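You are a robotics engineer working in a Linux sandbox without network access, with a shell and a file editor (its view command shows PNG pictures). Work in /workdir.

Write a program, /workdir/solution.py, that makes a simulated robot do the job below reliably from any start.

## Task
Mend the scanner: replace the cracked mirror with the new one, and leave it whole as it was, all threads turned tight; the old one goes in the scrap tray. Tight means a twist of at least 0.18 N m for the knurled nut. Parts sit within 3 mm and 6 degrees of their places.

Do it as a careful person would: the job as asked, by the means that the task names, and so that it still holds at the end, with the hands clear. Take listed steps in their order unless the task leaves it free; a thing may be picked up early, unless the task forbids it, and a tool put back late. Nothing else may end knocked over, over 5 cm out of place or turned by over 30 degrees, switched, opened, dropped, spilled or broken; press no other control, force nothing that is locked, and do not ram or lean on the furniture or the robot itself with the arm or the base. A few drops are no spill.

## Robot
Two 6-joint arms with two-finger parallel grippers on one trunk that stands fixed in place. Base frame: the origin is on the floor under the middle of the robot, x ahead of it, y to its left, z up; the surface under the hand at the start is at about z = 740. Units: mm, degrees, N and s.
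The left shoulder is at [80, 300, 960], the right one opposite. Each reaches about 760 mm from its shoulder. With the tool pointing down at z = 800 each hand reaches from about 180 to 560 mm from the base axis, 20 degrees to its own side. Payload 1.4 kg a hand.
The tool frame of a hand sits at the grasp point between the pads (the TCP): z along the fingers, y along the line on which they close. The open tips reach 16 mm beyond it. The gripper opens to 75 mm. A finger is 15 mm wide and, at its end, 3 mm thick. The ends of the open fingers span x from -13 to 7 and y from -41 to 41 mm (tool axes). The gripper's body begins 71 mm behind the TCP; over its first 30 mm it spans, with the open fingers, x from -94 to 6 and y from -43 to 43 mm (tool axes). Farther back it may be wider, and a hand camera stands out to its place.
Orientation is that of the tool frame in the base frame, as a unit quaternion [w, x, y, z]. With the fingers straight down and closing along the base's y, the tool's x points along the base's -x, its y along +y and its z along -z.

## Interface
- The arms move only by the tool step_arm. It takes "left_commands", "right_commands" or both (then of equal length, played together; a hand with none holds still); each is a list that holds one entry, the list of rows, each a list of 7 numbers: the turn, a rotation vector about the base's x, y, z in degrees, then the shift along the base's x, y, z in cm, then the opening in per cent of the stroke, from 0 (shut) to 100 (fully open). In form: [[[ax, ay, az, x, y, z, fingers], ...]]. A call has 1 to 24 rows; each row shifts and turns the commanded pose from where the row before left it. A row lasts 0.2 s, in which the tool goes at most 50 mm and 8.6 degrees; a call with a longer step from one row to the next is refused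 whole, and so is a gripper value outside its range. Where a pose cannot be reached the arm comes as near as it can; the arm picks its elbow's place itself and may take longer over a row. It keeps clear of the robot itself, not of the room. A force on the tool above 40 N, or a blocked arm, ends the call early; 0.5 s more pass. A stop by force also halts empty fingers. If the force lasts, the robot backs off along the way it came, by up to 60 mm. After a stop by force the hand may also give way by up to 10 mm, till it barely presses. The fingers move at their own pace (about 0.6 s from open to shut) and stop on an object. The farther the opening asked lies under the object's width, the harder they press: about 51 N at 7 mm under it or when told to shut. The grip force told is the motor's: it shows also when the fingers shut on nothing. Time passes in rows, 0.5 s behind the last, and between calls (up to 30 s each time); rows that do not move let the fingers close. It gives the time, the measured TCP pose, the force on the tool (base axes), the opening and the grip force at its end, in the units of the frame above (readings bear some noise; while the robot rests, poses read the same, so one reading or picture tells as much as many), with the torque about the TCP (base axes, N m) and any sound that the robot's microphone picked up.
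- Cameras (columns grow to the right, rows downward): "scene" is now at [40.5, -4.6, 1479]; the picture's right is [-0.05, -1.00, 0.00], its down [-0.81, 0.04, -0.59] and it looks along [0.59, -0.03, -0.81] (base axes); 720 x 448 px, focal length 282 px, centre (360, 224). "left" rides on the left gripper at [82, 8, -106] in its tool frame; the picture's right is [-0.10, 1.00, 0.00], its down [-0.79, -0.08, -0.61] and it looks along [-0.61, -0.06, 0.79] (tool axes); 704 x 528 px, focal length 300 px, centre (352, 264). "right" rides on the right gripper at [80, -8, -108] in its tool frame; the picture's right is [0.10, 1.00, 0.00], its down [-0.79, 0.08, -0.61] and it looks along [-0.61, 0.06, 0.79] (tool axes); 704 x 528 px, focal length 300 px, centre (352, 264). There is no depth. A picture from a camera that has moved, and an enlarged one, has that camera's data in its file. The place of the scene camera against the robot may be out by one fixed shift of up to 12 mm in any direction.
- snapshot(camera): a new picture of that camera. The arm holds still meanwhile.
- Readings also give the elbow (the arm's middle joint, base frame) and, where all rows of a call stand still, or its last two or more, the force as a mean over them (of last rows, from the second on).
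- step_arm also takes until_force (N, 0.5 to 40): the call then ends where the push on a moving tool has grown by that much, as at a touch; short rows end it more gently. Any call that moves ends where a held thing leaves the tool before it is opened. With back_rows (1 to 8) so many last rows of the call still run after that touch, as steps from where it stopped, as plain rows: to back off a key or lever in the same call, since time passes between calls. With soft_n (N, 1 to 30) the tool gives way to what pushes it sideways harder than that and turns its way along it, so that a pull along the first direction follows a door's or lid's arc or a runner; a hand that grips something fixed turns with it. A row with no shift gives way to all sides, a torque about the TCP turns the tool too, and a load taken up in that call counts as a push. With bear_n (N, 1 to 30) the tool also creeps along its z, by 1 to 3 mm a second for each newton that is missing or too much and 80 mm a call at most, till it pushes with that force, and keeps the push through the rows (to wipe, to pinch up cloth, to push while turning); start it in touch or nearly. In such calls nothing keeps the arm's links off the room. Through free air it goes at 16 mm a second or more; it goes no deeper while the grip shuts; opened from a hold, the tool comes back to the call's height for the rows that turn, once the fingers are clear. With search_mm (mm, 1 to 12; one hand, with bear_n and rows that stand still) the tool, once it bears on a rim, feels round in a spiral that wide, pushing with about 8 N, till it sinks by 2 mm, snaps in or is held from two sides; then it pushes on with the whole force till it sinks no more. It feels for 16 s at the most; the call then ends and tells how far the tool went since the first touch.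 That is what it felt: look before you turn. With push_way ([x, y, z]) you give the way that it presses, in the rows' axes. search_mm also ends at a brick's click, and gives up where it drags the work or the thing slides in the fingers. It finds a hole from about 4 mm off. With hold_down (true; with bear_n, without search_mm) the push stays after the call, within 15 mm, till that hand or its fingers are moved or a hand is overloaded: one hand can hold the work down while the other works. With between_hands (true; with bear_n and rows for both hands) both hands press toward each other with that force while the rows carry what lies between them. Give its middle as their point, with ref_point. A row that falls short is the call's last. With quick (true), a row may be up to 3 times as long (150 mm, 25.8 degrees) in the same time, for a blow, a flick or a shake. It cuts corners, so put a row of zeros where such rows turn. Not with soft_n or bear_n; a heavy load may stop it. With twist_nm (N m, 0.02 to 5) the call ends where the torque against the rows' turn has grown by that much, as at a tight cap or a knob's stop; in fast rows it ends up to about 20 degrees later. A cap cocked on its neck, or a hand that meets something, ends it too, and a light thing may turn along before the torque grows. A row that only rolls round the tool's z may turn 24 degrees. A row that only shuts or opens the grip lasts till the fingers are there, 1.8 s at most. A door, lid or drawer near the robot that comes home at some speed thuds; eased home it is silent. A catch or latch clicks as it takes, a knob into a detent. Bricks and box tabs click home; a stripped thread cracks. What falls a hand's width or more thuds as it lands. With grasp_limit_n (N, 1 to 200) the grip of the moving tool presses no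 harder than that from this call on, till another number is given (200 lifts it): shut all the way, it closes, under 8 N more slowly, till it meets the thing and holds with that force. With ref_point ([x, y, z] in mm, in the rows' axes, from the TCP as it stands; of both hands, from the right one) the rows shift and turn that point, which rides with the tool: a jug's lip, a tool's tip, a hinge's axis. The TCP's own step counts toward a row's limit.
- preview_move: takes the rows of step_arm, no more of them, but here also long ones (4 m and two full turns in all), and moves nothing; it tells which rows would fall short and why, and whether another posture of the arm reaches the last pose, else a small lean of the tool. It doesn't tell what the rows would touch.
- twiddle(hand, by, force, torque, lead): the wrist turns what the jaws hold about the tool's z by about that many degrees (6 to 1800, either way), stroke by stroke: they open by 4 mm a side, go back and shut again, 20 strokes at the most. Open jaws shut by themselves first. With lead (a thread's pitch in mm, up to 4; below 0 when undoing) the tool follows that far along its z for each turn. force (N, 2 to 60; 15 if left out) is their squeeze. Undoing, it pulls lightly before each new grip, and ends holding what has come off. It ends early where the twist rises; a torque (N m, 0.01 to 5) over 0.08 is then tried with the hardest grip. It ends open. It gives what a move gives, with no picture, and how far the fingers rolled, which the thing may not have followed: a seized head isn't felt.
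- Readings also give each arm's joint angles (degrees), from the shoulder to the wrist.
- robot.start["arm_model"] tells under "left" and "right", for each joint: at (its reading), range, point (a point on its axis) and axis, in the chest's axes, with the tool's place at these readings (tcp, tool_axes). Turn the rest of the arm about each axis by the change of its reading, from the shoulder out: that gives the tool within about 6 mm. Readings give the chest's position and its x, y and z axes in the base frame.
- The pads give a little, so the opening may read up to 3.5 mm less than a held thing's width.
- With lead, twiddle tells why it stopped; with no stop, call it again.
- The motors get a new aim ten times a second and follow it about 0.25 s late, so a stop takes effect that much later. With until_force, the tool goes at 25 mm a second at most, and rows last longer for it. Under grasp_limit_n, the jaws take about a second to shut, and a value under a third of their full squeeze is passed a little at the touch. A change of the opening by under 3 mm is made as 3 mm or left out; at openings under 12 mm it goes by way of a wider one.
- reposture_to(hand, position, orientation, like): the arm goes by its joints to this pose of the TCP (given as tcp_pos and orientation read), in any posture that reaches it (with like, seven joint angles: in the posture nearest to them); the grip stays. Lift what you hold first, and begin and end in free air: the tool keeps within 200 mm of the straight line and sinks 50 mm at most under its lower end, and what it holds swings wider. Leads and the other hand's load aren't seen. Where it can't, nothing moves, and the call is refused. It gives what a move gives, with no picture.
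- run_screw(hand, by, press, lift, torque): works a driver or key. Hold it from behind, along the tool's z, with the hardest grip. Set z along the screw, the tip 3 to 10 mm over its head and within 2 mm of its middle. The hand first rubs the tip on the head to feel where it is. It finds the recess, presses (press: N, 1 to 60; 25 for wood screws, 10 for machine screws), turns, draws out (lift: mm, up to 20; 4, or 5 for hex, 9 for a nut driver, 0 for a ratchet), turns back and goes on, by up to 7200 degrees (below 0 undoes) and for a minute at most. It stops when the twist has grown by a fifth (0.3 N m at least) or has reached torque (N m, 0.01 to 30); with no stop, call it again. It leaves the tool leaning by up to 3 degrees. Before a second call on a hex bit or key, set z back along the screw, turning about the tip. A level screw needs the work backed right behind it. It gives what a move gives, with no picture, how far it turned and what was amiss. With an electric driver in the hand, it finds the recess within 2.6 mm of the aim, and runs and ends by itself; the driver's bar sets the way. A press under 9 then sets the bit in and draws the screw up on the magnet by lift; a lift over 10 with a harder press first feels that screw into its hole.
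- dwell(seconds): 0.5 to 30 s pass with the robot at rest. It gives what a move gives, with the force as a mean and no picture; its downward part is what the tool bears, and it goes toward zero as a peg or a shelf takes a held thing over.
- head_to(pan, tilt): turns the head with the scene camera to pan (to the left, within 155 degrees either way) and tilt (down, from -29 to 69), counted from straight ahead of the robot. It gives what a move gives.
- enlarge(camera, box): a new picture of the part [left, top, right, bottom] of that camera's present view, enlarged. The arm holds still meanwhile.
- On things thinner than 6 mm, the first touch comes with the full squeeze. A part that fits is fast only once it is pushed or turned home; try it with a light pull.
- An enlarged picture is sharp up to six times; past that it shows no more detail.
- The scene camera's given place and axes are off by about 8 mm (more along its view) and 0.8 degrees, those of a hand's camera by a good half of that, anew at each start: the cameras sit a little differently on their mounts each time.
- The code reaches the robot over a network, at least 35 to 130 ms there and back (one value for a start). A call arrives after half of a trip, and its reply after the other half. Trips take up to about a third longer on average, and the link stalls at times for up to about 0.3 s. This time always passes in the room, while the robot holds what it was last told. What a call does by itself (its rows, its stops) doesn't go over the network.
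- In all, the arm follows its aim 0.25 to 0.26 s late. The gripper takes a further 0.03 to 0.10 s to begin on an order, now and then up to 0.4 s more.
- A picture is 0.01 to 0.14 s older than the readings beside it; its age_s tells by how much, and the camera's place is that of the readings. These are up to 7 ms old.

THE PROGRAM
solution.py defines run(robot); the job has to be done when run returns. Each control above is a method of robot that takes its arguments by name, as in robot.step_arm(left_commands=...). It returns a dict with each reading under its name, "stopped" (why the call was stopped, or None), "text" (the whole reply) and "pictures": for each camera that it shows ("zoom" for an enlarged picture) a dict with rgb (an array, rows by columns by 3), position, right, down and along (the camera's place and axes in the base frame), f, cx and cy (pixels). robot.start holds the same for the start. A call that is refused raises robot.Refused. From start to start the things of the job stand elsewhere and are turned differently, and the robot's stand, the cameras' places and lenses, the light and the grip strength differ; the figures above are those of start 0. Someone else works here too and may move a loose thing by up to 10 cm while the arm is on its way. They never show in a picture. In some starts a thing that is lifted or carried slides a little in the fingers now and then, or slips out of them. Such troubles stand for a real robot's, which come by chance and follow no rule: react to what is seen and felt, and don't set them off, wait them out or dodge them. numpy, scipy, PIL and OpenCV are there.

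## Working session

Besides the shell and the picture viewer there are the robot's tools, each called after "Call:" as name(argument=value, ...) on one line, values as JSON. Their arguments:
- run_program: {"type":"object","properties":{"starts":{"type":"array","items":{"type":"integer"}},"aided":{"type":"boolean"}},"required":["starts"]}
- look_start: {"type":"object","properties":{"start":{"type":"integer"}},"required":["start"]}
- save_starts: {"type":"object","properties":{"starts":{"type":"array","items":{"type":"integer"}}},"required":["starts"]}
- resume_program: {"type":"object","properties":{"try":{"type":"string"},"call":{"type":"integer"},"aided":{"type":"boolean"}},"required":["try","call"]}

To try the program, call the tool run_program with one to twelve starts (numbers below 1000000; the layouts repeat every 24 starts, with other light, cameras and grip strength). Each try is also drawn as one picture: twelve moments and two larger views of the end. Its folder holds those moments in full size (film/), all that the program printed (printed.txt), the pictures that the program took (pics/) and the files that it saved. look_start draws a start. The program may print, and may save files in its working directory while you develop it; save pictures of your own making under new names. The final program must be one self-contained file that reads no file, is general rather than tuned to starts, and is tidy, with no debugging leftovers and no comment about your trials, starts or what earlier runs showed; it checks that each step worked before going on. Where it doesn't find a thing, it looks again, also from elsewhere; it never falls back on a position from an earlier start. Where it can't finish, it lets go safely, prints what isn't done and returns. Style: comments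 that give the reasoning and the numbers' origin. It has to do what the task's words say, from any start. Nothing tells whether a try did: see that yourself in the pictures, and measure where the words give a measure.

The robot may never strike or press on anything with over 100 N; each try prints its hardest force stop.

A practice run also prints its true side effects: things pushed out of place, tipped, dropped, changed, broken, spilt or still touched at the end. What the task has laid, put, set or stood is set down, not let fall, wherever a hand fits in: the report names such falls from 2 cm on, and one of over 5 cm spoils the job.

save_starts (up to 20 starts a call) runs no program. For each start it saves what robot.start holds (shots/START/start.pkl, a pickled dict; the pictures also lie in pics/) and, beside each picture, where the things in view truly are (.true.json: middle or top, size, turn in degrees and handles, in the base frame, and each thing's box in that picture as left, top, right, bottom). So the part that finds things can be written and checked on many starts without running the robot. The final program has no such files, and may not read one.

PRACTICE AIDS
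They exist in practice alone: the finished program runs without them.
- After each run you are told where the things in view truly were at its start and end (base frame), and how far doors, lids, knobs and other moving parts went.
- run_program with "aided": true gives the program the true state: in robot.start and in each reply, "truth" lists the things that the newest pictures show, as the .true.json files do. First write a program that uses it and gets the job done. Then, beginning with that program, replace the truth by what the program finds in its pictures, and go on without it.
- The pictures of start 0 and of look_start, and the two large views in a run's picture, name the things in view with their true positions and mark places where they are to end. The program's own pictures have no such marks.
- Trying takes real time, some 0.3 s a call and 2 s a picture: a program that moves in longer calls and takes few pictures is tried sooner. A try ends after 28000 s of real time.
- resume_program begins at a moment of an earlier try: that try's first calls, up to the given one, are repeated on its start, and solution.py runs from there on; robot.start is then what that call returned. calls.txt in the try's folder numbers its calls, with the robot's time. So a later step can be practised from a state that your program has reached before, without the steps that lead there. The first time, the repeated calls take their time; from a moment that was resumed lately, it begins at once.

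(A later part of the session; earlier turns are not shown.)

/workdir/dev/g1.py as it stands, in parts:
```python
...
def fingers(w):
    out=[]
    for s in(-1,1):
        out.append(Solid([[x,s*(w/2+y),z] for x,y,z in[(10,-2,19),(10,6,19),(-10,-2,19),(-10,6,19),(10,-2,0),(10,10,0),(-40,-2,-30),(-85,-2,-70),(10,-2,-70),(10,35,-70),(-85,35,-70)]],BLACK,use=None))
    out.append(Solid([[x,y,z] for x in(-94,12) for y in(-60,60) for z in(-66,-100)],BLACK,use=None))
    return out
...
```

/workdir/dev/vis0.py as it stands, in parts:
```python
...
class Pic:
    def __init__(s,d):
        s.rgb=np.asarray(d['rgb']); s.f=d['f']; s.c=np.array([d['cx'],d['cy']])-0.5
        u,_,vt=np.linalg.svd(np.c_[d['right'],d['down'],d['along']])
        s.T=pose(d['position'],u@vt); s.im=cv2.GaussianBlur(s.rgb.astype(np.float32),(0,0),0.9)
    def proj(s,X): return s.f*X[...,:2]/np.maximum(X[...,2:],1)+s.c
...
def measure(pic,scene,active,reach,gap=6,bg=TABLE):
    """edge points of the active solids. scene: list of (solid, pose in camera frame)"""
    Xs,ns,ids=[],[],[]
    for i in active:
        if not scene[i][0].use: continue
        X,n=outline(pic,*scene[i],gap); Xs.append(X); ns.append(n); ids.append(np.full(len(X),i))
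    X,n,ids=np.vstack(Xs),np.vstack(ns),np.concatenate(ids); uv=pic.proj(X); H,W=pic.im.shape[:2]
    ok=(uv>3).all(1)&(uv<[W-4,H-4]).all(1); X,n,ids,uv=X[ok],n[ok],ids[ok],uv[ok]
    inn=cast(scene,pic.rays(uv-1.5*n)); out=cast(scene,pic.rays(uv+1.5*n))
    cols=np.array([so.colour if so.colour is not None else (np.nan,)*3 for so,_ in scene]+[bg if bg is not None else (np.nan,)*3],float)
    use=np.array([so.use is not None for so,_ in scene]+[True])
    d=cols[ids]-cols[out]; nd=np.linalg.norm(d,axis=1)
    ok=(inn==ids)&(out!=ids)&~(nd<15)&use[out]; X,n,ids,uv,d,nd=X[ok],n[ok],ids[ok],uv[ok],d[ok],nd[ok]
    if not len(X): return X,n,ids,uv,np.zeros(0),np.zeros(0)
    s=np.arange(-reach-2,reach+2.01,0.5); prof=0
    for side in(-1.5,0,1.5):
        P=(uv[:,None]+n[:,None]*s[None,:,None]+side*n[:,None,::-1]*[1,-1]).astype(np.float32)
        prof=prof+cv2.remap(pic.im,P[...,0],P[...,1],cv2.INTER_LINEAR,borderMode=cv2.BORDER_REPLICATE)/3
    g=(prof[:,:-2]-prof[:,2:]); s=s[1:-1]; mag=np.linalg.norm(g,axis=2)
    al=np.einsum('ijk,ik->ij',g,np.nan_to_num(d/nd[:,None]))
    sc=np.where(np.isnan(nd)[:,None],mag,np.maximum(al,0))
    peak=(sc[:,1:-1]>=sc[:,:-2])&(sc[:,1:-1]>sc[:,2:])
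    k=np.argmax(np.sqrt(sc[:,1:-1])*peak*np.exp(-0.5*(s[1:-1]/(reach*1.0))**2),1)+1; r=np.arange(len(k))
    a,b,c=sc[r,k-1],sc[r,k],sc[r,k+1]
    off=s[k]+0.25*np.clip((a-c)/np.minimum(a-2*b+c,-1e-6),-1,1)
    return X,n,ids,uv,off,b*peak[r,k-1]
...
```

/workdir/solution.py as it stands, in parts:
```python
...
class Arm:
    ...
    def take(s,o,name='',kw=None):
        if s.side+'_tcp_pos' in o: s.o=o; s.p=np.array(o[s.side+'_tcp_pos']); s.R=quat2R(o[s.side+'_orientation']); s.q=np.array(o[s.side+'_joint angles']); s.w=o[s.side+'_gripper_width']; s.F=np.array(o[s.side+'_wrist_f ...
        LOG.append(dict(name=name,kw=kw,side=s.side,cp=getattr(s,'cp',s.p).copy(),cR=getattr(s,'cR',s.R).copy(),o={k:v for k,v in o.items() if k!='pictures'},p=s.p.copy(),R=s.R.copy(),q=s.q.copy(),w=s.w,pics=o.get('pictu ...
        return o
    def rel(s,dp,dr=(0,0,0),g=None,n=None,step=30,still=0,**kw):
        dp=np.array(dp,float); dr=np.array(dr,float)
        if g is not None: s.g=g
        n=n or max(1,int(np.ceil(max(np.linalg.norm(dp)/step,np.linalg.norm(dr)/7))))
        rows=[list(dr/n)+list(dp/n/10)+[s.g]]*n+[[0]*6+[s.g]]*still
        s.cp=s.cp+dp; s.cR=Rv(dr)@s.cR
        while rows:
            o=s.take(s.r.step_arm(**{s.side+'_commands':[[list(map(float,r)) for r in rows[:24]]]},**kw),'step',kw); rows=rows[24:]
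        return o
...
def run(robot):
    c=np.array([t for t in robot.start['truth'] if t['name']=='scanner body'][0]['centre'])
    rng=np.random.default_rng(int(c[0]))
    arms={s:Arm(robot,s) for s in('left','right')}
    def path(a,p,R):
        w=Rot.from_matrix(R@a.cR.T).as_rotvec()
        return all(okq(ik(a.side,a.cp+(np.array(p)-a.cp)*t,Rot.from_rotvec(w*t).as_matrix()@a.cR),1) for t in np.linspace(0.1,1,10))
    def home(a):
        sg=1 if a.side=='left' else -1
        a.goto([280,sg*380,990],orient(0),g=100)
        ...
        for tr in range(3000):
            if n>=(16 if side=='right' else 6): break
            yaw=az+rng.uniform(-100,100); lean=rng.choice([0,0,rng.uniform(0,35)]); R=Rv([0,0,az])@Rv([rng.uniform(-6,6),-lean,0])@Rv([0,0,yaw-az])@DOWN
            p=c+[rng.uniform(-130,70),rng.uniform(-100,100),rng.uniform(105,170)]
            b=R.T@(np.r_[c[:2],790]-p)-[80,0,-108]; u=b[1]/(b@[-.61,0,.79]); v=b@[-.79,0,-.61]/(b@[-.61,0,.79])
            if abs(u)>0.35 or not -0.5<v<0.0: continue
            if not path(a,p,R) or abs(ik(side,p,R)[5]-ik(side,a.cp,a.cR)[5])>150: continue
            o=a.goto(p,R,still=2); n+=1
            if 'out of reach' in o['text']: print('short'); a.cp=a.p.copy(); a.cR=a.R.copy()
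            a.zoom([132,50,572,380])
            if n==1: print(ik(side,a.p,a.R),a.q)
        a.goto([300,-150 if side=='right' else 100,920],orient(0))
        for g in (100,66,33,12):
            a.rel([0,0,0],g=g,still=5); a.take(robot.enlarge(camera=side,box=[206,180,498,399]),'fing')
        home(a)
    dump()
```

```bash
cd /workdir
mkdir -p src; cat > src/10_geometry.py <<'E'
"""Mend the laser scanner: take it apart, swap the mirror and build it up again.

Units are mm, degrees, N and N m. A pose is a 4x4 matrix. The "world" is the base frame as the
hand cameras measure it, with the scanner's body as the landmark.
"""
import cv2
import numpy as np
from scipy.spatial import ConvexHull
from scipy.spatial.transform import Rotation


class Trouble(Exception):
    """A step that can't be done."""


# ---------------------------------------------------------------- poses

def rot(vector):
    return Rotation.from_rotvec(np.radians(vector)).as_matrix()


def rotvec(T):
    return np.degrees(Rotation.from_matrix(T[:3, :3]).as_rotvec())


def pose(p=(0, 0, 0), R=np.eye(3)):
    T = np.eye(4)
    T[:3, :3], T[:3, 3] = R, p
    return T


def upright(x, y, z, yaw=0.0):
    return pose((x, y, z), rot([0, 0, yaw]))


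def inv(T):
    return pose(-T[:3, :3].T @ T[:3, 3], T[:3, :3].T)


def apply(T, points):
    return np.asarray(points, float) @ T[:3, :3].T + T[:3, 3]


def nudge(v):
    """The pose of a small shift v[:3] and turn v[3:]."""
    return pose(v[:3], rot(v[3:]))


def gap(A, B):
    """Shift and turn from pose A to pose B, in the axes that both are given in."""
    return np.r_[B[:3, 3] - A[:3, 3], rotvec(B[:3, :3] @ A[:3, :3].T)]


def moved(T, v):
    """The inverse of gap: T shifted by v[:3] and turned by v[3:] about its own origin."""
    return pose(T[:3, 3] + v[:3], rot(v[3:]) @ T[:3, :3])


def raised(T, dz):
    return pose((0, 0, dz)) @ T


def about(point, vector):
    """A turn about an axis through a point."""
    R = rot(vector)
    return pose(point - R @ point, R)


def wrap(angle):
    return (angle + 180) % 360 - 180


def yaw_of(T):
    """Turn about the vertical, read off the y axis, which a lean of the hand leaves level."""
    return np.degrees(np.arctan2(-T[0, 1], T[1, 1]))


def tilt_of(T):
    return np.degrees(np.arccos(np.clip(T[2, 2], -1, 1)))


def tool_pose(p, yaw, lean):
    """Fingers down, then leant about the line on which they close so that they point away from
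    the camera's side. The pads stay upright, so a leant hand still grips an upright part true."""
    return pose(p, rot([0, 0, yaw]) @ rot([0, -lean, 0]) @ np.diag([-1.0, 1.0, -1.0]))


def lean_of(T):
    return np.degrees(np.arctan2(-T[2, 0], -T[2, 2]))


norm = np.linalg.norm

E
cat > src/20_shapes.py <<'E'

# ---------------------------------------------------------------- shapes

# Typical colours. Only the direction of the difference across an edge is used, so the light may vary.
YELLOW, BLACK, TEAL = (170, 135, 30), (35, 35, 35), (78, 108, 107)
BLUE, RED, ANY = (15, 62, 80), (150, 35, 30), (np.nan,) * 3
TABLE, DECK = 740.0, 786.0   # heights of the table and of the body's top
POST = 52.0                  # the posts' distance from the spindle


class Solid:
    """A convex piece. Only a piece with 'traced' set has an outline that is true enough to fit."""

    def __init__(self, points, colour=ANY, traced=True):
        hull = ConvexHull(points)
        self.points = np.asarray(points, float)[hull.vertices]
        self.planes = np.unique(hull.equations.round(4), axis=0)
        self.colour, self.traced = colour, traced
        self.middle = (self.points.min(0) + self.points.max(0)) / 2
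        self.radius = norm(self.points - self.middle, axis=1).max()


def turned(profile, x=0.0, y=0.0, n=40):
    """Points of a body of revolution from (radius, height) pairs."""
    a = np.arange(n) * 2 * np.pi / n
    return np.vstack([np.c_[x + r * np.cos(a), y + r * np.sin(a), np.full(n, z)] for r, z in profile])


def cylinder(r, z0, z1, x=0.0, y=0.0, n=40):
    return turned([(r, z0), (r, z1)], x, y, n)


def box(xs, ys, zs):
    return np.array([[x, y, z] for x in xs for y in ys for z in zs], float)


def rounded_box(hx, hy, z0, z1, r):
    a = np.radians([0, 30, 60, 90])
    ball = np.array([[np.cos(e) * np.cos(t), np.cos(e) * np.sin(t), np.sin(e)] for e in a for t in a]) * r
    half = np.array([hx, hy, (z1 - z0) / 2]) - r
    return np.vstack([(half + ball) * s for s in box(*[(-1, 1)] * 3)]) + [0, 0, (z0 + z1) / 2]


# The sizes were measured in many pictures of the parts. The body's origin is the middle of its
# top, every other part's is the middle of its foot.
BODY = ([Solid(rounded_box(67.5, 42.5, -44.4, 0, 3.6), YELLOW),
         Solid(cylinder(32.6, -0.2, 4.7), BLACK)]
        + [Solid(cylinder(2.77, -0.2, 0.4, x, y, 20), BLACK) for x in (-58, 58) for y in (-33, 33)]
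        + [Solid(cylinder(5, -0.1, 52, x, n=16), traced=False) for x in (-POST, POST)]
        + [Solid(cylinder(3, 52, 74, x, n=16), traced=False) for x in (-POST, POST)])
HEAD = [Solid(np.vstack([cylinder(r, 0, 7.9, x) for x, r in ((0, 29.7), (-POST, 11.7), (POST, 11.7))]), BLACK),
        Solid(turned([(16, 7.7), (16, 29.7), (15.35, 31.3), (13.8, 31.95)]), YELLOW)]
NUT = [Solid(cylinder(13.3, 5.1, 14.4)), Solid(cylinder(7, 0, 5.2), traced=False)]
WINDOW = [Solid(cylinder(28, 0, 52), traced=False)]
SHIELD = [Solid(cylinder(23.5, 0, 18))]

# A finger's outline in the tool frame, y counted from its pad: back edge, end, tip, outer edge.
FINGER = np.array([[-46.9, 2.02, -32.4], [-11.6, -0.32, 7.1], [4.87, -0.09, 15.47],
                   [6.16, 2.69, 15.52], [6.34, 7.63, -12.74], [6.61, 15.03, -30.92]])


def hand_solids(width, margin=0.0):
    """The fingers and the gripper's body in the tool frame, as far as they hide things."""
    m = margin
    tip = [[5 + m, -m, 16 + m], [6.5 + m, 3 + m, 16 + m], [-12 - m, -m, 7.5 + m], [-12 - m, 3.5 + m, 7.5 + m],
           [6.5 + m, -m, -13], [6.5 + m, 8 + m, -13], [-30 - m, -m, -13], [-30 - m, 8 + m, -13]]
    root = tip[4:] + [[x, y, -71] for x in (7 + m, -84 - m) for y in (-m, 32 + m)]
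    solids = [Solid((np.array(piece) + [0, width / 2, 0]) * [1, s, 1], BLACK, False)
              for piece in (tip, root) for s in (-1, 1)]
    return solids + [Solid(box((-94, 8 + m), (-60, 60), (-100, -60 + m)), BLACK, False)]

E
cat > src/30_vision.py <<'E'

# ---------------------------------------------------------------- fitting shapes to pictures

class Picture:
    def __init__(self, data):
        self.rgb = cv2.GaussianBlur(np.asarray(data["rgb"], np.float32), (0, 0), 0.9)
        self.f, self.centre = data["f"], np.array([data["cx"], data["cy"]]) - 0.5
        u, _, vt = np.linalg.svd(np.c_[data["right"], data["down"], data["along"]])
        self.told = pose(data["position"], u @ vt)   # the camera's pose as the robot tells it
        self.size = np.array(self.rgb.shape[1::-1])

    def project(self, points):
        return self.f * points[..., :2] / np.maximum(points[..., 2:], 1) + self.centre

    def rays(self, pixels):
        return np.c_[(pixels - self.centre) / self.f, np.ones(len(pixels))]

    def inside(self, pixels, rim=4):
        return ((pixels > rim) & (pixels < self.size - 1 - rim)).all(-1)

    def colours(self, pixels, image=None):
        """Colours at a two-dimensional array of pixels."""
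        pixels = pixels.astype(np.float32)
        return cv2.remap(self.rgb if image is None else image, pixels[..., 0], pixels[..., 1],
                         cv2.INTER_LINEAR, borderMode=cv2.BORDER_REPLICATE)

    def edges(self, pixels, normals, contrast, reach):
        """How far along each normal the edge lies, and its strength. 'contrast' is the unit colour
        difference expected from outside to inside, or NaN where any will do."""
        s = np.arange(-reach - 1.5, reach + 1.6, 0.5)
        line = pixels[:, None] + normals[:, None] * s[:, None]
        along = normals[:, None, ::-1] * [1.5, -1.5]
        profile = sum(self.colours(line + k * along) for k in (-1, 0, 1)) / 3
        step, s = profile[:, :-2] - profile[:, 2:], s[2:-2]
        signed = np.maximum(np.einsum("ijk,ik->ij", step, np.nan_to_num(contrast)), 0)
        score = np.where(np.isnan(contrast[:, :1]), norm(step, axis=2), signed)
        before, here, after = score[:, :-2], score[:, 1:-1], score[:, 2:]
        peak = (here >= before) & (here > after)
        at = np.arange(len(pixels)), np.argmax(np.sqrt(here) * peak * np.exp(-0.5 * (s / reach) ** 2), 1)
        a, b, c = before[at], here[at], after[at]
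        return s[at[1]] + 0.25 * np.clip((a - c) / np.minimum(a - 2 * b + c, -1e-6), -1, 1), b * peak[at]


def first_hit(scene, rays):
    """Index of the first solid on each ray from the camera, or -1. scene: (solid, pose) pairs."""
    nearest, index = np.full(len(rays), np.inf), np.full(len(rays), -1)
    units = rays / norm(rays, axis=1, keepdims=True)
    for i, (solid, T) in enumerate(scene):
        near = np.flatnonzero(norm(np.cross(units, apply(T, solid.middle)), axis=1) < solid.radius)
        normals = solid.planes[:, :3] @ T[:3, :3].T
        slope = rays[near] @ normals.T
        t = (normals @ T[:3, 3] - solid.planes[:, 3]) / np.where(slope == 0, 1e-9, slope)
        enter, leave = np.where(slope < 0, t, -np.inf).max(1), np.where(slope >= 0, t, np.inf).min(1)
        hit = (enter < leave) & (enter > 0) & (enter < nearest[near])
        nearest[near[hit]], index[near[hit]] = enter[hit], i
    return index


def outline(picture, solid, T, spacing=6):
    """Points on a solid's outline (camera frame) and their outward normals in the picture."""
    points = apply(T, solid.points)
    pixels = picture.project(points)
    a = cv2.convexHull(pixels.astype(np.float32), returnPoints=False)[:, 0]
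    b = np.roll(a, -1)
    side = pixels[b] - pixels[a]
    length = np.maximum(norm(side, axis=1), 1e-9)
    run = np.r_[0, np.cumsum(length)]
    count = int(np.clip(run[-1] / spacing, 16, 400))
    s = (np.arange(count) + 0.5) * run[-1] / count
    k = np.searchsorted(run, s) - 1
    w = ((s - run[k]) / length[k])[:, None]
    return points[a[k]] * (1 - w) + points[b[k]] * w, side[k, ::-1] * [1, -1] / length[k, None]


def visible_edges(picture, model, T, others):
    """The points of a model's outline that nothing hides: points, normals, expected contrast."""
    scene = [(solid, T) for solid in model] + list(others)
    traces = [(i, *outline(picture, solid, T)) for i, solid in enumerate(model) if solid.traced]
    own = np.concatenate([np.full(len(points), i) for i, points, _ in traces])
    points, normals = (np.vstack([trace[k] for trace in traces]) for k in (1, 2))
    pixels = picture.project(points)
    within = first_hit(scene, picture.rays(pixels - 1.5 * normals))
    beyond = first_hit(scene, picture.rays(pixels + 1.5 * normals))
    colours = np.array([solid.colour for solid, _ in scene] + [TEAL], float)
    trusted = np.array([solid.traced for solid, _ in scene] + [True])
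    contrast = colours[own] - colours[beyond]
    size = norm(contrast, axis=1)
    keep = picture.inside(pixels) & (within == own) & (beyond != own) & trusted[beyond] & ~(size < 15)
    return points[keep], normals[keep], contrast[keep] / size[keep, None]


class Fit:
    """A pose in the camera's frame, with the count and share of outline points that bear it out
    and the information that they hold about a nudge of it."""

    def __init__(self, T, count=0, share=0.0, information=np.zeros((6, 6))):
        self.T, self.count, self.share, self.information = T, count, share, information


def fit(picture, edges_at, T, spread, reaches=(14, 10, 6, 4, 3, 3), expected=None):
    """Move pose T till the outline edges_at(T) lies on the picture's edges. 'spread' tells how far
    it may lie from the expected pose, in its own axes."""
    expected = T if expected is None else expected
    prior = np.diag(1 / np.square(np.array(spread, float)))
    for reach in reaches:
        points, normals, contrast = edges_at(T)
        if len(points) < 8:
            return Fit(T)
        offset, strength = picture.edges(picture.project(points), normals, contrast, reach)
        slope = np.c_[normals, -(normals * points[:, :2]).sum(1) / points[:, 2]] * (picture.f / points[:, 2:])
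        slope = slope @ T[:3, :3]
        J = np.c_[slope, np.radians(np.cross(apply(inv(T), points), slope))]
        pull, x = prior @ gap(np.eye(4), inv(expected) @ T), np.zeros(6)
        # Tukey weights, tightened step by step; neighbouring points err alike, hence the half.
        for limit in np.geomspace(reach * 1.2, max(reach * 0.45, 1.5), 6):
            weight = 0.5 * np.clip(strength / 6, 0, 1) * np.clip(1 - ((offset - J @ x) / limit) ** 2, 0, 1) ** 2
            information = (J.T * weight) @ J
            x = np.linalg.solve(information + prior, (J.T * weight) @ offset - pull)
        T = T @ nudge(x)
    good = (abs(offset - J @ x) < 1.5) & (strength > 2.5)
    return Fit(T, int(good.sum()), good.mean(), information)


def best_shifts(picture, edges, shifts, count=1):
    """The shifts (camera frame) that lay an outline on the most edges, the best first."""
    points, normals, contrast = (part[::max(1, len(edges[0]) // 120)] for part in edges)
    if len(points) < 8:
        return np.zeros((1, 3))
    image = cv2.GaussianBlur(picture.rgb, (0, 0), 1.5)
    scores = []
    for chunk in np.array_split(shifts, 1 + len(shifts) // 4000):
        pixels = picture.project(points + chunk[:, None])
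        step = picture.colours(pixels - 3 * normals, image) - picture.colours(pixels + 3 * normals, image)
        signed = np.einsum("ijk,jk->ij", step, np.nan_to_num(contrast))
        score = np.where(np.isnan(contrast[:, 0]), norm(step, axis=2), signed)
        scores.append(np.tanh(score / 25).mean(1))
    scores, found = np.concatenate(scores), []
    for _ in range(count):
        found.append(shifts[scores.argmax()])
        scores[norm(shifts - found[-1], axis=1) < 5] = -1
    return np.array(found)


def grid(*axes):
    """All combinations of values from -half to half in steps, for (half, step) pairs."""
    values = [np.arange(-(half // step), half // step + 1) * step for half, step in axes]
    return np.stack(np.meshgrid(*values, indexing="ij"), -1).reshape(-1, len(axes))


def finger_edges(picture, T, width):
    """The outline of both fingers, dark against anything, for a tool pose T in the camera's frame."""
    points, tangents = [], []
    for side in (1, -1):
        corners = (FINGER + [0, width / 2, 0]) * [1, side, 1]
        for a, b, n in zip(corners, corners[1:], (24, 6, 3, 10, 14)):
            points.append(a + (b - a) * np.linspace(0.2, 0.8, n)[:, None])
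            tangents.append(np.tile((b - a) * side / 100, (n, 1)))
    points, tangents = np.vstack(points), np.vstack(tangents)
    pixels = picture.project(apply(T, points))
    along = picture.project(apply(T, points + tangents)) - pixels
    normals = along[:, ::-1] * [1, -1] / norm(along, axis=1, keepdims=True)
    keep = picture.inside(pixels)
    return apply(T, points)[keep], normals[keep], np.full((keep.sum(), 3), -3 ** -0.5)

E
cat > src/40_arm.py <<'E'

# ---------------------------------------------------------------- the arms

# Link sizes, from robot.start["arm_model"]: shoulder offset, upper arm, forearm, wrist link.
SHOULDER, UPPER, FORE, LINK = 20.0, 264.0, 252.2, 74.0
ELBOW_ZERO = 13.75                     # the elbow's reading when the arm is straight
WRIST = np.array([-44.0, 0.0, -166.3])  # where the last two axes meet, in the tool frame


def posture(base, T):
    """Joint angles (swing, shoulder, elbow, pitch, side, roll) for a tool pose, and the joints'
    points and axes. Beyond reach the elbow comes out straight."""
    wrist = apply(T, WRIST)
    swing = np.arctan2(wrist[1] - base[1], wrist[0] - base[0])
    up, out = np.array([0, 0, 1.0]), np.array([np.cos(swing), np.sin(swing), 0])
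    across, z = np.array([-out[1], out[0], 0]), T[:3, 2]

    def way(angle):
        return out * np.sin(angle) + up * np.cos(angle)

    pitch = np.arctan2(z @ out, z[2]) % (2 * np.pi)
    shoulder, knuckle = base + SHOULDER * out, wrist - LINK * way(pitch)
    span = knuckle - shoulder
    bend = np.arccos(np.clip((span @ span - UPPER ** 2 - FORE ** 2) / (2 * UPPER * FORE), -1, 1))
    rise = np.arctan2(span @ out, span[2]) - np.arctan2(FORE * np.sin(bend), UPPER + FORE * np.cos(bend))
    roll = np.arctan2(-way(pitch + np.pi / 2) @ T[:3, 1], way(pitch + np.pi / 2) @ T[:3, 0])
    angles = np.degrees([swing, rise, bend, pitch - rise - bend, np.arcsin(z @ across), roll])
    angles += [0, 0, ELBOW_ZERO, -ELBOW_ZERO, 0, 0]
    points = np.array([base, shoulder, shoulder + UPPER * way(rise), knuckle, wrist, wrist])
    return angles, points, np.array([up, across, across, across, way(pitch - np.pi / 2), z])


def joint_room(angles):
    """Degrees to the nearest joint limit (arm_model's ranges). The elbow stays 14 degrees short
    of straight, where the arm could no longer correct along its length."""
    _, rise, elbow, pitch, side, roll = angles
    return min(118 - rise, 88 + rise, elbow - ELBOW_ZERO - 14, 165 - elbow, 88 - abs(pitch),
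               80 - abs(side), 118 - abs(roll))


class Survey:
    """A Kalman filter for where the hands truly are. Its state is the scanner's x, y and yaw and,
    for each arm: six joint offsets, a shift of its base and of its tool, the sag of three joints
    with reach, and a slack (backlash) that fades as the hand travels."""
    ARM_SPREAD = np.r_[0.5, 1.0, 1.2, 3.5, 2.5, 1.5, [12.0] * 3, 0.5, 0.3, 1.0, 0.4, 0.4, 0.3]
    SLACK = np.r_[[0.6] * 3, [0.15] * 3]

    def __init__(self):
        spread = np.r_[self.ARM_SPREAD, self.SLACK]
        self.x = np.zeros(3 + 2 * len(spread))
        self.P = np.diag(np.r_[30, 30, 10, spread, spread] ** 2)
        self.block = {"left": np.arange(3, 24), "right": np.arange(24, 45)}
        self.seen_from = {}

    def body(self, x=None):
        x = self.x if x is None else x
        return upright(x[0], x[1], DECK, x[2])

    def loosen_body(self, mm, degrees):
        self.P[:3, :3] += np.diag([mm, mm, degrees]) ** 2

    def kept_slack(self, side, reading):
        step = gap(self.seen_from.get(side, reading), reading)
        return np.exp(-norm(step[:3]) / 120 - norm(step[3:]) / 60)

    def true_pose(self, arm, reading, x=None):
        e = (self.x if x is None else x)[self.block[arm.side]]
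        _, points, axes = posture(arm.base, reading)
        offsets = e[:6].copy()
        offsets[1:4] += e[12:15] * norm((points[4] - points[1:4])[:, :2], axis=1) / (400, 250, 70)
        turns = Rotation.from_rotvec(np.radians(axes * offsets[:, None])).as_matrix()
        T = pose(e[6:9])
        for point, R in zip(points, turns):
            T = T @ pose(point - R @ point, R)
        return moved(T @ reading @ pose(e[9:12]), e[15:] * self.kept_slack(arm.side, reading))

    def update(self, arm, reading, found):
        """Take in a fit of the body in that arm's camera."""
        slack, kept = self.block[arm.side][15:], self.kept_slack(arm.side, reading)
        self.x[slack] *= kept
        self.P[slack] *= kept
        self.P[:, slack] *= kept
        self.P[slack, slack] += self.SLACK ** 2 * max(1 - kept ** 2, 0.3)
        self.seen_from[arm.side] = reading

        def miss(x):
            seen = inv(self.true_pose(arm, reading, x) @ arm.mount) @ self.body(x)
            return gap(np.eye(4), inv(found.T) @ seen)

        noise = np.linalg.inv(found.information + 1e-4 * np.eye(6)) * 2 + np.diag([0.1] * 3 + [0.08] * 3) ** 2
        x, H = self.x.copy(), np.zeros((6, len(self.x)))
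        for _ in range(2):
            here = miss(x)
            for i in np.r_[0:3, self.block[arm.side]]:
                H[:, i] = (miss(x + 0.01 * np.eye(len(x))[i]) - here) / 0.01
            innovation = -here - H @ (self.x - x)
            S = H @ self.P @ H.T + noise
            if innovation @ np.linalg.solve(S, innovation) > 25:   # far beyond chance: it has been moved
                self.loosen_body(norm(innovation[:3]) + 1, norm(innovation[3:]) + 0.5)
                S = H @ self.P @ H.T + noise
            gain = self.P @ H.T @ np.linalg.inv(S)
            x = self.x + gain @ innovation
        self.x, self.P = x, self.P - gain @ S @ gain.T


class Arm:
    """One arm, moved by true poses of its tool."""

    def __init__(self, robot, side, survey):
        self.robot, self.side, self.survey = robot, side, survey
        self.sign = 1 if side == "left" else -1
        shoulder = robot.start["arm_model"][side]["point"]
        self.base = np.array(robot.start["chest position"]) + [shoulder[0][0], shoulder[0][1], shoulder[1][2]]
        # The camera's nominal place in the tool frame (task description) and its turn as first told.
        self.take(robot.start)
        told = Picture(robot.start["pictures"][side]).told
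        self.nominal = pose((80, 8 * self.sign, -108), (inv(self.reading) @ told)[:3, :3])
        self.mount, self.calibrated = self.nominal, False
        self.opening = self.width

    def take(self, reply):
        w, x, y, z = reply[self.side + "_orientation"]
        self.reading = pose(reply[self.side + "_tcp_pos"], Rotation.from_quat([x, y, z, w]).as_matrix())
        self.width = reply[self.side + "_gripper_width"]
        self.force = np.array(reply.get(self.side + "_mean force", reply[self.side + "_wrist_force"]))
        self.torque = np.array(reply[self.side + "_ft_torque"])
        self.reply = reply
        return reply

    @property
    def tool(self):
        return self.survey.true_pose(self, self.reading)

    def reading_for(self, T, rounds=3):
        reading = T
        for _ in range(rounds):
            reading = reading @ inv(self.survey.true_pose(self, reading)) @ T
        return reading

    def play(self, steps, openings=None, **options):
        """Send steps (shift, turn) of the commanded pose, 24 a call; stop with the first call that stops."""
        openings = [self.opening] * len(steps) if openings is None else openings
        rows = [[*map(float, step[3:]), *map(float, step[:3] / 10), float(np.clip(mm / 0.75, 0, 100))]
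                for step, mm in zip(steps, openings)]
        self.opening = openings[-1]
        for i in range(0, len(rows), 24):
            reply = self.take(self.robot.step_arm(**{self.side + "_commands": [rows[i:i + 24]]}, **options))
            if reply["stopped"] or "out of reach" in reply["text"]:
                return False
        return True

    def steps_along(self, poses, mm=30, degrees=7):
        """Steps from the present reading through true poses, none longer than mm or degrees."""
        steps, here, last = [], self.tool, self.reading
        for goal in poses:
            way = gap(here, goal)
            n = int(np.ceil(max(norm(way[:3]) / mm, norm(way[3:]) / degrees, 1e-6)))
            for k in range(1, n + 1):
                reading = self.reading_for(moved(here, way * k / n))
                steps.append(gap(last, reading))
                last = reading
            here = goal
        return steps

    def move(self, *poses, mm=30, degrees=7, **options):
        return self.play(self.steps_along(poses, mm, degrees), **options)

    def settle(self, T, within=0.5, tries=6):
        """Friction leaves the tool a millimetre or two off its command: correct that by the readings."""
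        for _ in range(tries):
            miss = gap(self.reading, self.reading_for(T))
            if norm(miss[:2]) < within and abs(miss[2]) < 1.5 * within and norm(miss[3:]) < within:
                return True
            self.play([miss * 0.4, miss * 0.4, np.zeros(6)]) if max(norm(miss[:3]) / 40, norm(miss[3:]) / 7) < 1 \
                else self.move(T)
        return False

    def grip(self, mm, newtons=200):
        self.play([np.zeros(6)], [mm], grasp_limit_n=newtons)

    def picture(self, points=None):
        """A hand picture, enlarged round these points (tool frame) if given. Its camera's pose is
        also the freshest and finest reading of the tool."""
        if points is None:
            picture = Picture(self.robot.snapshot(camera=self.side)["pictures"][self.side])
        else:
            lens = self.robot.start["pictures"][self.side]
            picture = Picture(self.robot.enlarge(camera=self.side, box=frame(lens, apply(inv(self.mount), points)))
                              ["pictures"]["zoom"])
        self.reading = picture.told @ inv(self.nominal)
        return picture

    def calibrate(self):
        """Find how the camera truly sits on its mount, from the outline of the open fingers."""
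        picture = self.picture(box((8, -30), (-50, 50), (22, -30)))
        expected = inv(self.nominal)

        def edges_at(T):
            return finger_edges(picture, T, self.width)

        shift = best_shifts(picture, edges_at(expected), grid((12, 0.8), (12, 0.8), (12, 2)))[0]
        found = fit(picture, edges_at, pose(shift) @ expected, [4] * 3 + [0.3] * 3, (6, 4, 3, 3), expected)
        if found.share > 0.7:
            self.mount, self.calibrated = inv(found.T), True
        return found


def frame(lens, points, rim=12):
    """The box of a camera's plain picture that holds these points (camera frame)."""
    size = np.array(lens["rgb"].shape[1::-1])
    pixels = lens["f"] * points[:, :2] / np.maximum(points[:, 2:], 20) + [lens["cx"], lens["cy"]]
    low, high = np.clip(pixels.min(0) - rim, 0, size), np.clip(pixels.max(0) + rim, 0, size)
    half = size / 2 * np.clip(((high - low) / size).max(), 0.25, 1)
    middle = np.clip((low + high) / 2, half, size - half)
    return [int(round(v)) for v in np.r_[middle - half, middle + half]]

E
cat > dev/dbg.py <<'E'

import pickle, time
np.set_printoptions(precision=2, suppress=True, linewidth=200)
LOG=[]
def truth(reply,name): return [t for t in reply.get('truth',[]) if t['name']==name]
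def keep(tag,arm,picture,**kw):
    LOG.append(dict(tag=tag,side=arm.side,rgb=picture.raw,f=picture.f,centre=picture.centre,told=picture.told,mount=arm.mount,tool=arm.tool,width=arm.width,body=arm.survey.body(),**kw))
def dump(): pickle.dump(LOG,open('log.pkl','wb'))
_pi=Picture.__init__
def _init(self,d): _pi(self,d); self.raw=np.asarray(d['rgb'])
Picture.__init__=_init
def look_body(arm,extra=(),wide=False,tag='body',ret=False):
    S=arm.survey; B=S.body()
    pic=arm.picture(apply(inv(arm.tool)@B,box((-75,75),(-50,50),(-46,80)))*1.0 if not wide else apply(inv(arm.tool)@B,box((-95,95),(-70,70),(-56,90))))
    T=inv(arm.tool@arm.mount)@B
    model=BODY+list(extra); others=[(s,inv(arm.mount)) for s in hand_solids(arm.width,2.0)]
    ed=lambda T: visible_edges(pic,model,T,others)
    if wide:
        sh=best_shifts(pic,ed(T),grid((30,1.2),(30,1.2),(10,5)),3); fs=[fit(pic,ed,pose(s)@T,[20]*3+[6]*3,(20,14,10,6,4,3,3)) for s in sh]; f=max(fs,key=lambda f:f.count)
    else: f=fit(pic,ed,T,[5]*3+[2]*3,(10,6,4,3,3))
    inn=gap(np.eye(4),inv(T)@f.T)
    if f.share>0.6: S.update(arm,arm.reading,f)
    print('  body',f.count,round(f.share,2),'innov',inn,'body',S.x[:3]); keep(tag,arm,pic,T=f.T)
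    return pic
def placed(model,T): return [Solid(apply(T,s.points),s.colour,s.traced) for s in model]
def show(a,tag=''):
    T=a.tool; b=inv(a.survey.body())@T
    print(tag,'t',a.reply['t'],'inbody',b[:3,3],'yaw %.1f lean %.1f'%(yaw_of(T),lean_of(T)),'F',a.force,'T',a.torque,'w',a.width,a.reply[a.side+'_grasp_force'],a.reply['stopped'])
def extra_text(r):
    skip=('left_','right_','t:','chest','head pan','right joints','left joints')
    return ' | '.join(l for l in r['text'].split('\n') if not l.startswith(skip))
def begin(robot,side='right',lean=20):
    S=Survey(); a=Arm(robot,side,S); other=Arm(robot,'left' if side=='right' else 'right',S)
    other.move(tool_pose([280,other.sign*380,990],0,0))
    t=truth(robot.start,'scanner body')[0]; S.x[:3]=[*t['centre'][:2],t['yaw']]
    c=np.array(t['centre']); az=np.degrees(np.arctan2(*(c-a.base)[1::-1]))
    full=placed(HEAD,pose((0,0,52)))+placed(NUT,pose((52,0,60)))+placed(NUT,pose((-52,0,60)))+placed(WINDOW,pose((0,0,.1)))
    for k,(dy,l) in enumerate(((0,lean),(45,lean-10),(-45,lean-10))):
        T=tool_pose([c[0],c[1],880],az+dy,l)@pose((0,0,-50)); a.move(T)
        if k==0: f=a.calibrate(); print('calib',f.share,gap(a.nominal,a.mount))
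        look_body(a,full,wide=k<2)
    return S,a,az,full
E
cat > build.sh <<'E'
#!/bin/bash
cd /workdir; cat src/*.py > solution.py
for f in "$@"; do cat $f >> solution.py; done
python3 -m py_compile solution.py
E
chmod +x build.sh
cat > dev/e4.py <<'E'
def nuts(r): return [(t['centre'],t['yaw'],t['tilt'],t['foot_top_z']) for t in truth(r,'knurled nut')]+[(t['centre'],t['yaw']) for t in truth(r,'scanner body')]
def run(robot):
    lean=20
    S,a,az,full=begin(robot,'right',lean)
    n=apply(S.body(),[52,0,60]); az=np.degrees(np.arctan2(*(n-a.base)[1::-1]))
    def G(yaw,dz=0):
        n=apply(S.body(),[52,0,60]); T=tool_pose(n,az+yaw,lean); low=apply(T,FINGER)[:,2].min()
        return raised(T,n[2]+2.5-low+dz)
    a.grip(42)
    a.move(G(-45,40)); look_body(a,full)
    a.move(G(-45,12),mm=10); a.settle(G(-45,12)); look_body(a,full); show(a,'over')
    a.move(G(-45),mm=4); a.settle(G(-45)); show(a,'at'); look_body(a,full); print(G(-45)[:3,3]-a.tool[:3,3])
    for k in range(8):
        a.grip(0,30); show(a,'grip')
        if k==0:
            for j in range(9):
                a.move(G(-35+10*j),degrees=3); show(a,'  turn')
        else: a.move(*[G(y) for y in np.arange(-40,45.1,5)]); show(a,'turned')
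        a.grip(36); show(a,'open')
        a.move(*[G(y) for y in np.arange(40,-45.1,-5)]); a.settle(G(-45),1.0); 
        r=robot.snapshot(camera='right'); print(nuts(r))
        if k%2: look_body(a,full)
    dump()
E
./build.sh dev/dbg.py dev/e4.py
```

```text
(no output)
```

Call:
run_program(starts=[9], aided=true)

```text
start 9: the program ran to its end; ended at 130 s after 81 calls; force stops 0; side effects: none; picture: runs/006_start9/film.png
truly, at the start (base frame, mm): scanner body middle [382.0, -205.0, 800.0], turned -58.0 degrees; mirror middle [575.0, -216.0, 764.0], turned 86.0 degrees; light shield middle [382.0, -205.0, 795.0], turned -58.0 degrees; scanner window middle [382.0, -205.0, 812.0], turned -58.0 degrees; laser head middle [382.0, -205.0, 854.0], turned -58.0 degrees; knurled nut middle [355.0, -161.0, 854.0], turned -58.0 degrees; knurled nut middle [410.0, -249.0, 854.0], turned -58.0 degrees; cracked mirror middle [382.0, -205.0, 810.0], turned -58.0 degrees; scan scrap top [478.0, -16.0, 744.0], turned -112.0 degrees; scrap tray middle [478.0, -16.0, 755.0], turned -112.0 degrees
truly, at the end (base frame, mm): scanner body middle [382.0, -205.0, 800.0], turned -59.0 degrees; mirror middle [575.0, -216.0, 764.0], turned 86.0 degrees; light shield middle [382.0, -205.0, 795.0], turned -59.0 degrees; scanner window middle [382.0, -205.0, 812.0], turned -59.0 degrees; laser head middle [382.0, -205.0, 854.0], turned -59.0 degrees; knurled nut middle [355.0, -161.0, 854.0], turned -59.0 degrees; knurled nut middle [409.0, -250.0, 856.0], turned -54.0 degrees; scan scrap top [478.0, -16.0, 744.0], turned -112.0 degrees; scrap tray middle [478.0, -16.0, 755.0], turned -112.0 degrees; leaflet middle [727.0, -115.0, 873.0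], turned -94.0 degrees; steel parts dish middle [730.0, -540.0, 761.0], turned -71.0 degrees
en t 75.9 inbody [51.08  0.31 78.89] yaw 53.3 lean 20.3 F [ 2.32 -0.02  0.14] T [ 0.01 -0.07  0.01] w 36.3 0.0 None
[([355.0, -161.0, 854.0], -58.0, 0, [846.0, 861.0]), ([409.0, -249.0, 855.0], -54.0, 0, [847.0, 862.0]), ([382.0, -205.0, 800.0], -58.0)]
  body 278 0.85 innov [ 0.23 -0.02  0.35  0.01 -0.09  0.02] body [ 388.34 -201.31  -58.04]
grip t 82.7 inbody [52.43  0.12 78.87] yaw -36.4 lean 20.2 F [-1.43 -0.48  0.02] T [-0.03 -0.02 -0.01] w 25.3 29.3 None
turned t 86.9 inbody [52.35  0.03 78.89] yaw 53.1 lean 20.3 F [2.8 0.7 1.7] T [-0.06  0.12 -0.08] w 25.3 29.1 None
open t 87.9 inbody [52.42 -0.02 78.87] yaw 53.1 lean 20.1 F [-0.96  0.48  0.02] T [ 0.    0.02 -0.07] w 36.3 0.0 None
[([355.0, -161.0, 854.0], -58.0, 0, [846.0, 861.0]), ([409.0, -249.0, 855.0], 36.0, 0, [848.0, 863.0]), ([382.0, -205.0, 800.0], -58.0)]
grip t 93.8 inbody [52.32  0.31 78.93] yaw -35.9 lean 20.0 F [2.83 0.76 0.01] T [-0.15  0.2  -0.02] w 25.3 28.9 None
turned t 98.0 inbody [51.67  0.54 79.16] yaw 53.1 lean 20.0 F [-4.1 -0.1  0.4] T [ 0.03  0.   -0.12] w 25.3 29.4 None
open t 99.0 inbody [51.99 -0.47 78.32] yaw 53.3 lean 19.8 F [-0.12  0.69 -0.53] T [-0.03  0.04 -0.07] w 36.3 0.0 None
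[([355.0, -161.0, 854.0], -58.0, 0, [846.0, 861.0]), ([409.0, -249.0, 855.0], 125.0, 0, [848.0, 863.0]), ([382.0, -205.0, 800.0], -58.0)]
  body 275 0.84 innov [ 0.19 -0.05  0.01 -0.01 -0.01 -0.14] body [ 388.34 -201.32  -58.05]
grip t 105.9 inbody [52.16 -0.16 79.25] yaw -36.3 lean 20.1 F [-0.63  0.03  0.13] T [-0.05 -0.01 -0.01] w 25.3 28.5 None
turned t 110.1 inbody [51.79 -0.11 79.43] yaw 53.2 lean 19.9 F [-4.6 -0.6 -0.2] T [ 0.05 -0.11 -0.12] w 25.3 28.6 None
open t 111.1 inbody [52.41  0.69 79.93] yaw 53.4 lean 19.9 F [-3.68 -0.05 -0.26] T [ 0.02  0.02 -0.05] w 36.3 0.1 None
[([355.0, -161.0, 854.0], -58.0, 0, [846.0, 861.0]), ([409.0, -249.0, 856.0], -144.0, 0, [848.0, 863.0]), ([382.0, -205.0, 800.0], -58.0)]
grip t 117.8 inbody [51.5  -0.24 78.13] yaw -36.4 lean 19.8 F [-0.14  0.03  1.19] T [ 0.19 -0.17  0.08] w 25.3 29.2 None
turned t 122.0 inbody [53.01 -1.07 79.09] yaw 53.3 lean 19.7 F [-5.7  1.  -6.6] T [-0.08 -0.21 -0.1 ] w 25.3 29.2 None
open t 123.4 inbody [52.82 -1.18 78.77] yaw 53.2 lean 19.6 F [-0.44  0.51  0.06] T [0.01 0.01 0.  ] w 36.3 0.0 None
[([355.0, -161.0, 854.0], -59.0, 0, [846.0, 861.0]), ([409.0, -250.0, 856.0], -54.0, 0, [848.0, 863.0]), ([382.0, -205.0, 800.0], -59.0)]
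  body 276 0.84 innov [ 0.85 -0.49 -0.33 -0.08  0.08 -0.55] body [ 388.39 -201.32  -58.1 ]
```

```bash
cd /workdir; d=$(ls -d runs/* | tail -1); cut -c1-200 $d/printed.txt | head -44
```

```text
calib 0.9545454545454546 [-3.5   5.28 -1.33 -0.52 -0.11  0.18]
  body 294 0.99 innov [ 5.69 -5.81 -2.32 -2.68 -1.29  0.65] body [ 389.54 -199.17  -56.93]
  body 324 0.98 innov [-0.76  0.19  0.15  0.21  0.19  0.06] body [ 389.29 -199.72  -57.51]
  body 297 0.75 innov [ 1.55  1.01  0.32  1.7  -0.   -0.35] body [ 386.07 -202.98  -56.4 ]
  body 256 0.98 innov [-0.14 -2.39 -0.4  -1.26  0.04 -0.1 ] body [ 387.55 -201.99  -57.96]
  body 288 0.95 innov [ 0.02  0.09  0.16 -0.37  0.02  0.22] body [ 388.43 -201.57  -58.11]
over t 16.5 inbody [52.92 -0.53 90.86] yaw -36.7 lean 20.3 F [ 2.5  0.9 -0.3] T [ 0.01  0.04 -0.04] w 42.0 0.0 None
at t 23.9 inbody [51.57  0.16 78.61] yaw -36.6 lean 19.7 F [ 2.2  1.3 -0.6] T [-0.01 -0.01 -0.01] w 42.0 0.0 None
  body 312 0.95 innov [-0.24 -0.51 -0.1  -0.25  0.07  0.21] body [ 388.47 -201.5   -58.12]
[-0.4   0.49  0.74]
grip t 25.9 inbody [51.25  0.34 79.  ] yaw -36.7 lean 19.9 F [ 0.9   0.32 -0.18] T [ 0.01  0.08 -0.02] w 25.6 28.9 None
  turn t 27.2 inbody [51.6   0.35 79.01] yaw -26.7 lean 20.0 F [3.  2.  1.4] T [ 0.06  0.01 -0.09] w 25.6 29.3 None
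  turn t 28.6 inbody [51.89  0.15 79.08] yaw -16.0 lean 20.3 F [4.6 1.6 1.2] T [-0.03  0.08 -0.11] w 25.6 29.0 None
  turn t 30.0 inbody [52.02  0.2  79.21] yaw -6.7 lean 19.8 F [-2.5  1.3  0.8] T [-0.05 -0.01 -0.05] w 25.5 28.9 None
  turn t 31.6 inbody [52.52 -0.13 79.47] yaw 3.5 lean 20.1 F [2.  1.7 0. ] T [ 0.05  0.04 -0.05] w 25.6 28.9 None
  turn t 33.0 inbody [52.27 -0.13 79.23] yaw 13.8 lean 20.2 F [-3.9  1.6 -0.4] T [ 0.04 -0.01 -0.08] w 25.5 29.0 None
  turn t 34.4 inbody [52.18 -0.08 79.24] yaw 23.5 lean 20.0 F [-6.5  0.  -0.7] T [-0.09 -0.16 -0.08] w 25.5 28.6 None
  turn t 35.8 inbody [51.43  0.37 78.96] yaw 33.5 lean 20.2 F [2.  0.8 0.9] T [ 0.1   0.13 -0.09] w 25.3 27.6 None
  turn t 37.2 inbody [52.25  0.04 79.58] yaw 43.8 lean 20.0 F [5.5 1.2 0.1] T [-0.21  0.03 -0.08] w 25.3 28.2 None
  turn t 38.6 inbody [52.27 -0.03 79.39] yaw 53.7 lean 20.1 F [-4.2  1.4  0.8] T [-0.15 -0.2  -0.09] w 25.3 28.1 None
open t 39.6 inbody [52.59  0.13 79.95] yaw 54.0 lean 19.8 F [-2.75  0.31 -1.65] T [ 0.04 -0.02 -0.01] w 36.4 0.0 None
[([355.0, -161.0, 854.0], -58.0, 0, [846.0, 861.0]), ([410.0, -249.0, 854.0], 36.0, 0, [847.0, 862.0]), ([382.0, -205.0, 800.0], -58.0)]
grip t 46.5 inbody [52.95  0.6  80.15] yaw -36.9 lean 20.2 F [ 1.01  0.52 -0.11] T [-0.15  0.07 -0.07] w 25.3 28.6 None
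turned t 50.8 inbody [51.54  1.34 79.97] yaw 53.4 lean 20.4 F [1.1 0.9 4. ] T [ 0.02  0.15 -0.08] w 25.3 27.9 None
open t 51.8 inbody [50.27  0.1  78.38] yaw 53.6 lean 19.9 F [-2.02  0.08  0.23] T [ 0.04 -0.04 -0.02] w 36.3 0.1 None
[([355.0, -161.0, 854.0], -58.0, 0, [846.0, 861.0]), ([410.0, -249.0, 854.0], 126.0, 0, [847.0, 862.0]), ([382.0, -205.0, 800.0], -58.0)]
  body 296 0.92 innov [-1.65  0.37 -0.19 -0.06 -0.08  0.26] body [ 388.3  -201.33  -58.05]
grip t 58.7 inbody [53.48  0.76 79.9 ] yaw -36.3 lean 20.2 F [ 1.65  0.21 -0.05] T [-0.06  0.16 -0.04] w 25.3 29.1 None
turned t 62.9 inbody [51.86  1.37 79.22] yaw 53.2 lean 20.4 F [-2.4  0.5  0.3] T [ 0.09  0.07 -0.06] w 25.3 28.7 None
open t 63.9 inbody [51.71  0.17 78.74] yaw 53.3 lean 20.0 F [-3.33  0.21  0.09] T [ 0.07 -0.02 -0.01] w 36.3 0.1 None
[([355.0, -161.0, 854.0], -58.0, 0, [846.0, 861.0]), ([410.0, -249.0, 855.0], -144.0, 0, [847.0, 862.0]), ([382.0, -205.0, 800.0], -58.0)]
grip t 70.6 inbody [51.91  0.17 79.23] yaw -36.6 lean 19.9 F [ 0.53 -0.08 -0.19] T [-0.02  0.23  0.04] w 25.3 29.1 None
turned t 74.9 inbody [52.09 -0.05 79.12] yaw 53.2 lean 20.5 F [6.4 0.5 1.6] T [ 0.03  0.35 -0.11] w 25.3 29.4 None
open t 75.9 inbody [51.08  0.31 78.89] yaw 53.3 lean 20.3 F [ 2.32 -0.02  0.14] T [ 0.01 -0.07  0.01] w 36.3 0.0 None
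[([355.0, -161.0, 854.0], -58.0, 0, [846.0, 861.0]), ([409.0, -249.0, 855.0], -54.0, 0, [847.0, 862.0]), ([382.0, -205.0, 800.0], -58.0)]
  body 278 0.85 innov [ 0.23 -0.02  0.35  0.01 -0.09  0.02] body [ 388.34 -201.31  -58.04]
grip t 82.7 inbody [52.43  0.12 78.87] yaw -36.4 lean 20.2 F [-1.43 -0.48  0.02] T [-0.03 -0.02 -0.01] w 25.3 29.3 None
turned t 86.9 inbody [52.35  0.03 78.89] yaw 53.1 lean 20.3 F [2.8 0.7 1.7] T [-0.06  0.12 -0.08] w 25.3 29.1 None
open t 87.9 inbody [52.42 -0.02 78.87] yaw 53.1 lean 20.1 F [-0.96  0.48  0.02] T [ 0.    0.02 -0.07] w 36.3 0.0 None
[([355.0, -161.0, 854.0], -58.0, 0, [846.0, 861.0]), ([409.0, -249.0, 855.0], 36.0, 0, [848.0, 863.0]), ([382.0, -205.0, 800.0], -58.0)]
grip t 93.8 inbody [52.32  0.31 78.93] yaw -35.9 lean 20.0 F [2.83 0.76 0.01] T [-0.15  0.2  -0.02] w 25.3 28.9 None
turned t 98.0 inbody [51.67  0.54 79.16] yaw 53.1 lean 20.0 F [-4.1 -0.1  0.4] T [ 0.03  0.   -0.12] w 25.3 29.4 None
open t 99.0 inbody [51.99 -0.47 78.32] yaw 53.3 lean 19.8 F [-0.12  0.69 -0.53] T [-0.03  0.04 -0.07] w 36.3 0.0 None
[([355.0, -161.0, 854.0], -58.0, 0, [846.0, 861.0]), ([409.0, -249.0, 855.0], 125.0, 0, [848.0, 863.0]), ([382.0, -205.0, 800.0], -58.0)]
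```

```bash
cd /workdir; cat > dev/e5.py <<'E'
def nuts(r): return [(t['centre'],t['yaw'],t['tilt']) for t in truth(r,'knurled nut')]+[(t['centre'],t['yaw']) for t in truth(r,'scanner body')]
def run(robot):
    t0=time.time(); c0=time.process_time()
    def tm(): return 'real %.0f cpu %.0f'%(time.time()-t0,time.process_time()-c0)
    lean=0
    S,a,az,full=begin(robot,'right',20); print(tm())
    n=apply(S.body(),[52,0,60]); az=np.degrees(np.arctan2(*(n-a.base)[1::-1]))
    def G(yaw,dz=0):
        n=apply(S.body(),[52,0,60]); T=tool_pose(n,az+yaw,lean); low=apply(T,FINGER)[:,2].min()
        return raised(T,n[2]+2.5-low+dz)
    a.grip(42)
    a.move(G(0,40)); look_body(a,full)
    a.move(G(0,12),mm=10); a.settle(G(0,12)); look_body(a,full); show(a,'over')
    a.move(G(0),mm=4); a.settle(G(0)); show(a,'at'); print(tm())
    for k in range(9):
        r=a.take(robot.twiddle(hand='right',by=-720,lead=-1,force=20)); show(a,'tw'); print(extra_text(r),tm())
        r=robot.snapshot(camera='right'); print(nuts(r),tm())
        if a.width<30: break
    dump()
E
./build.sh dev/dbg.py dev/e5.py
```

```text
(no output)
```

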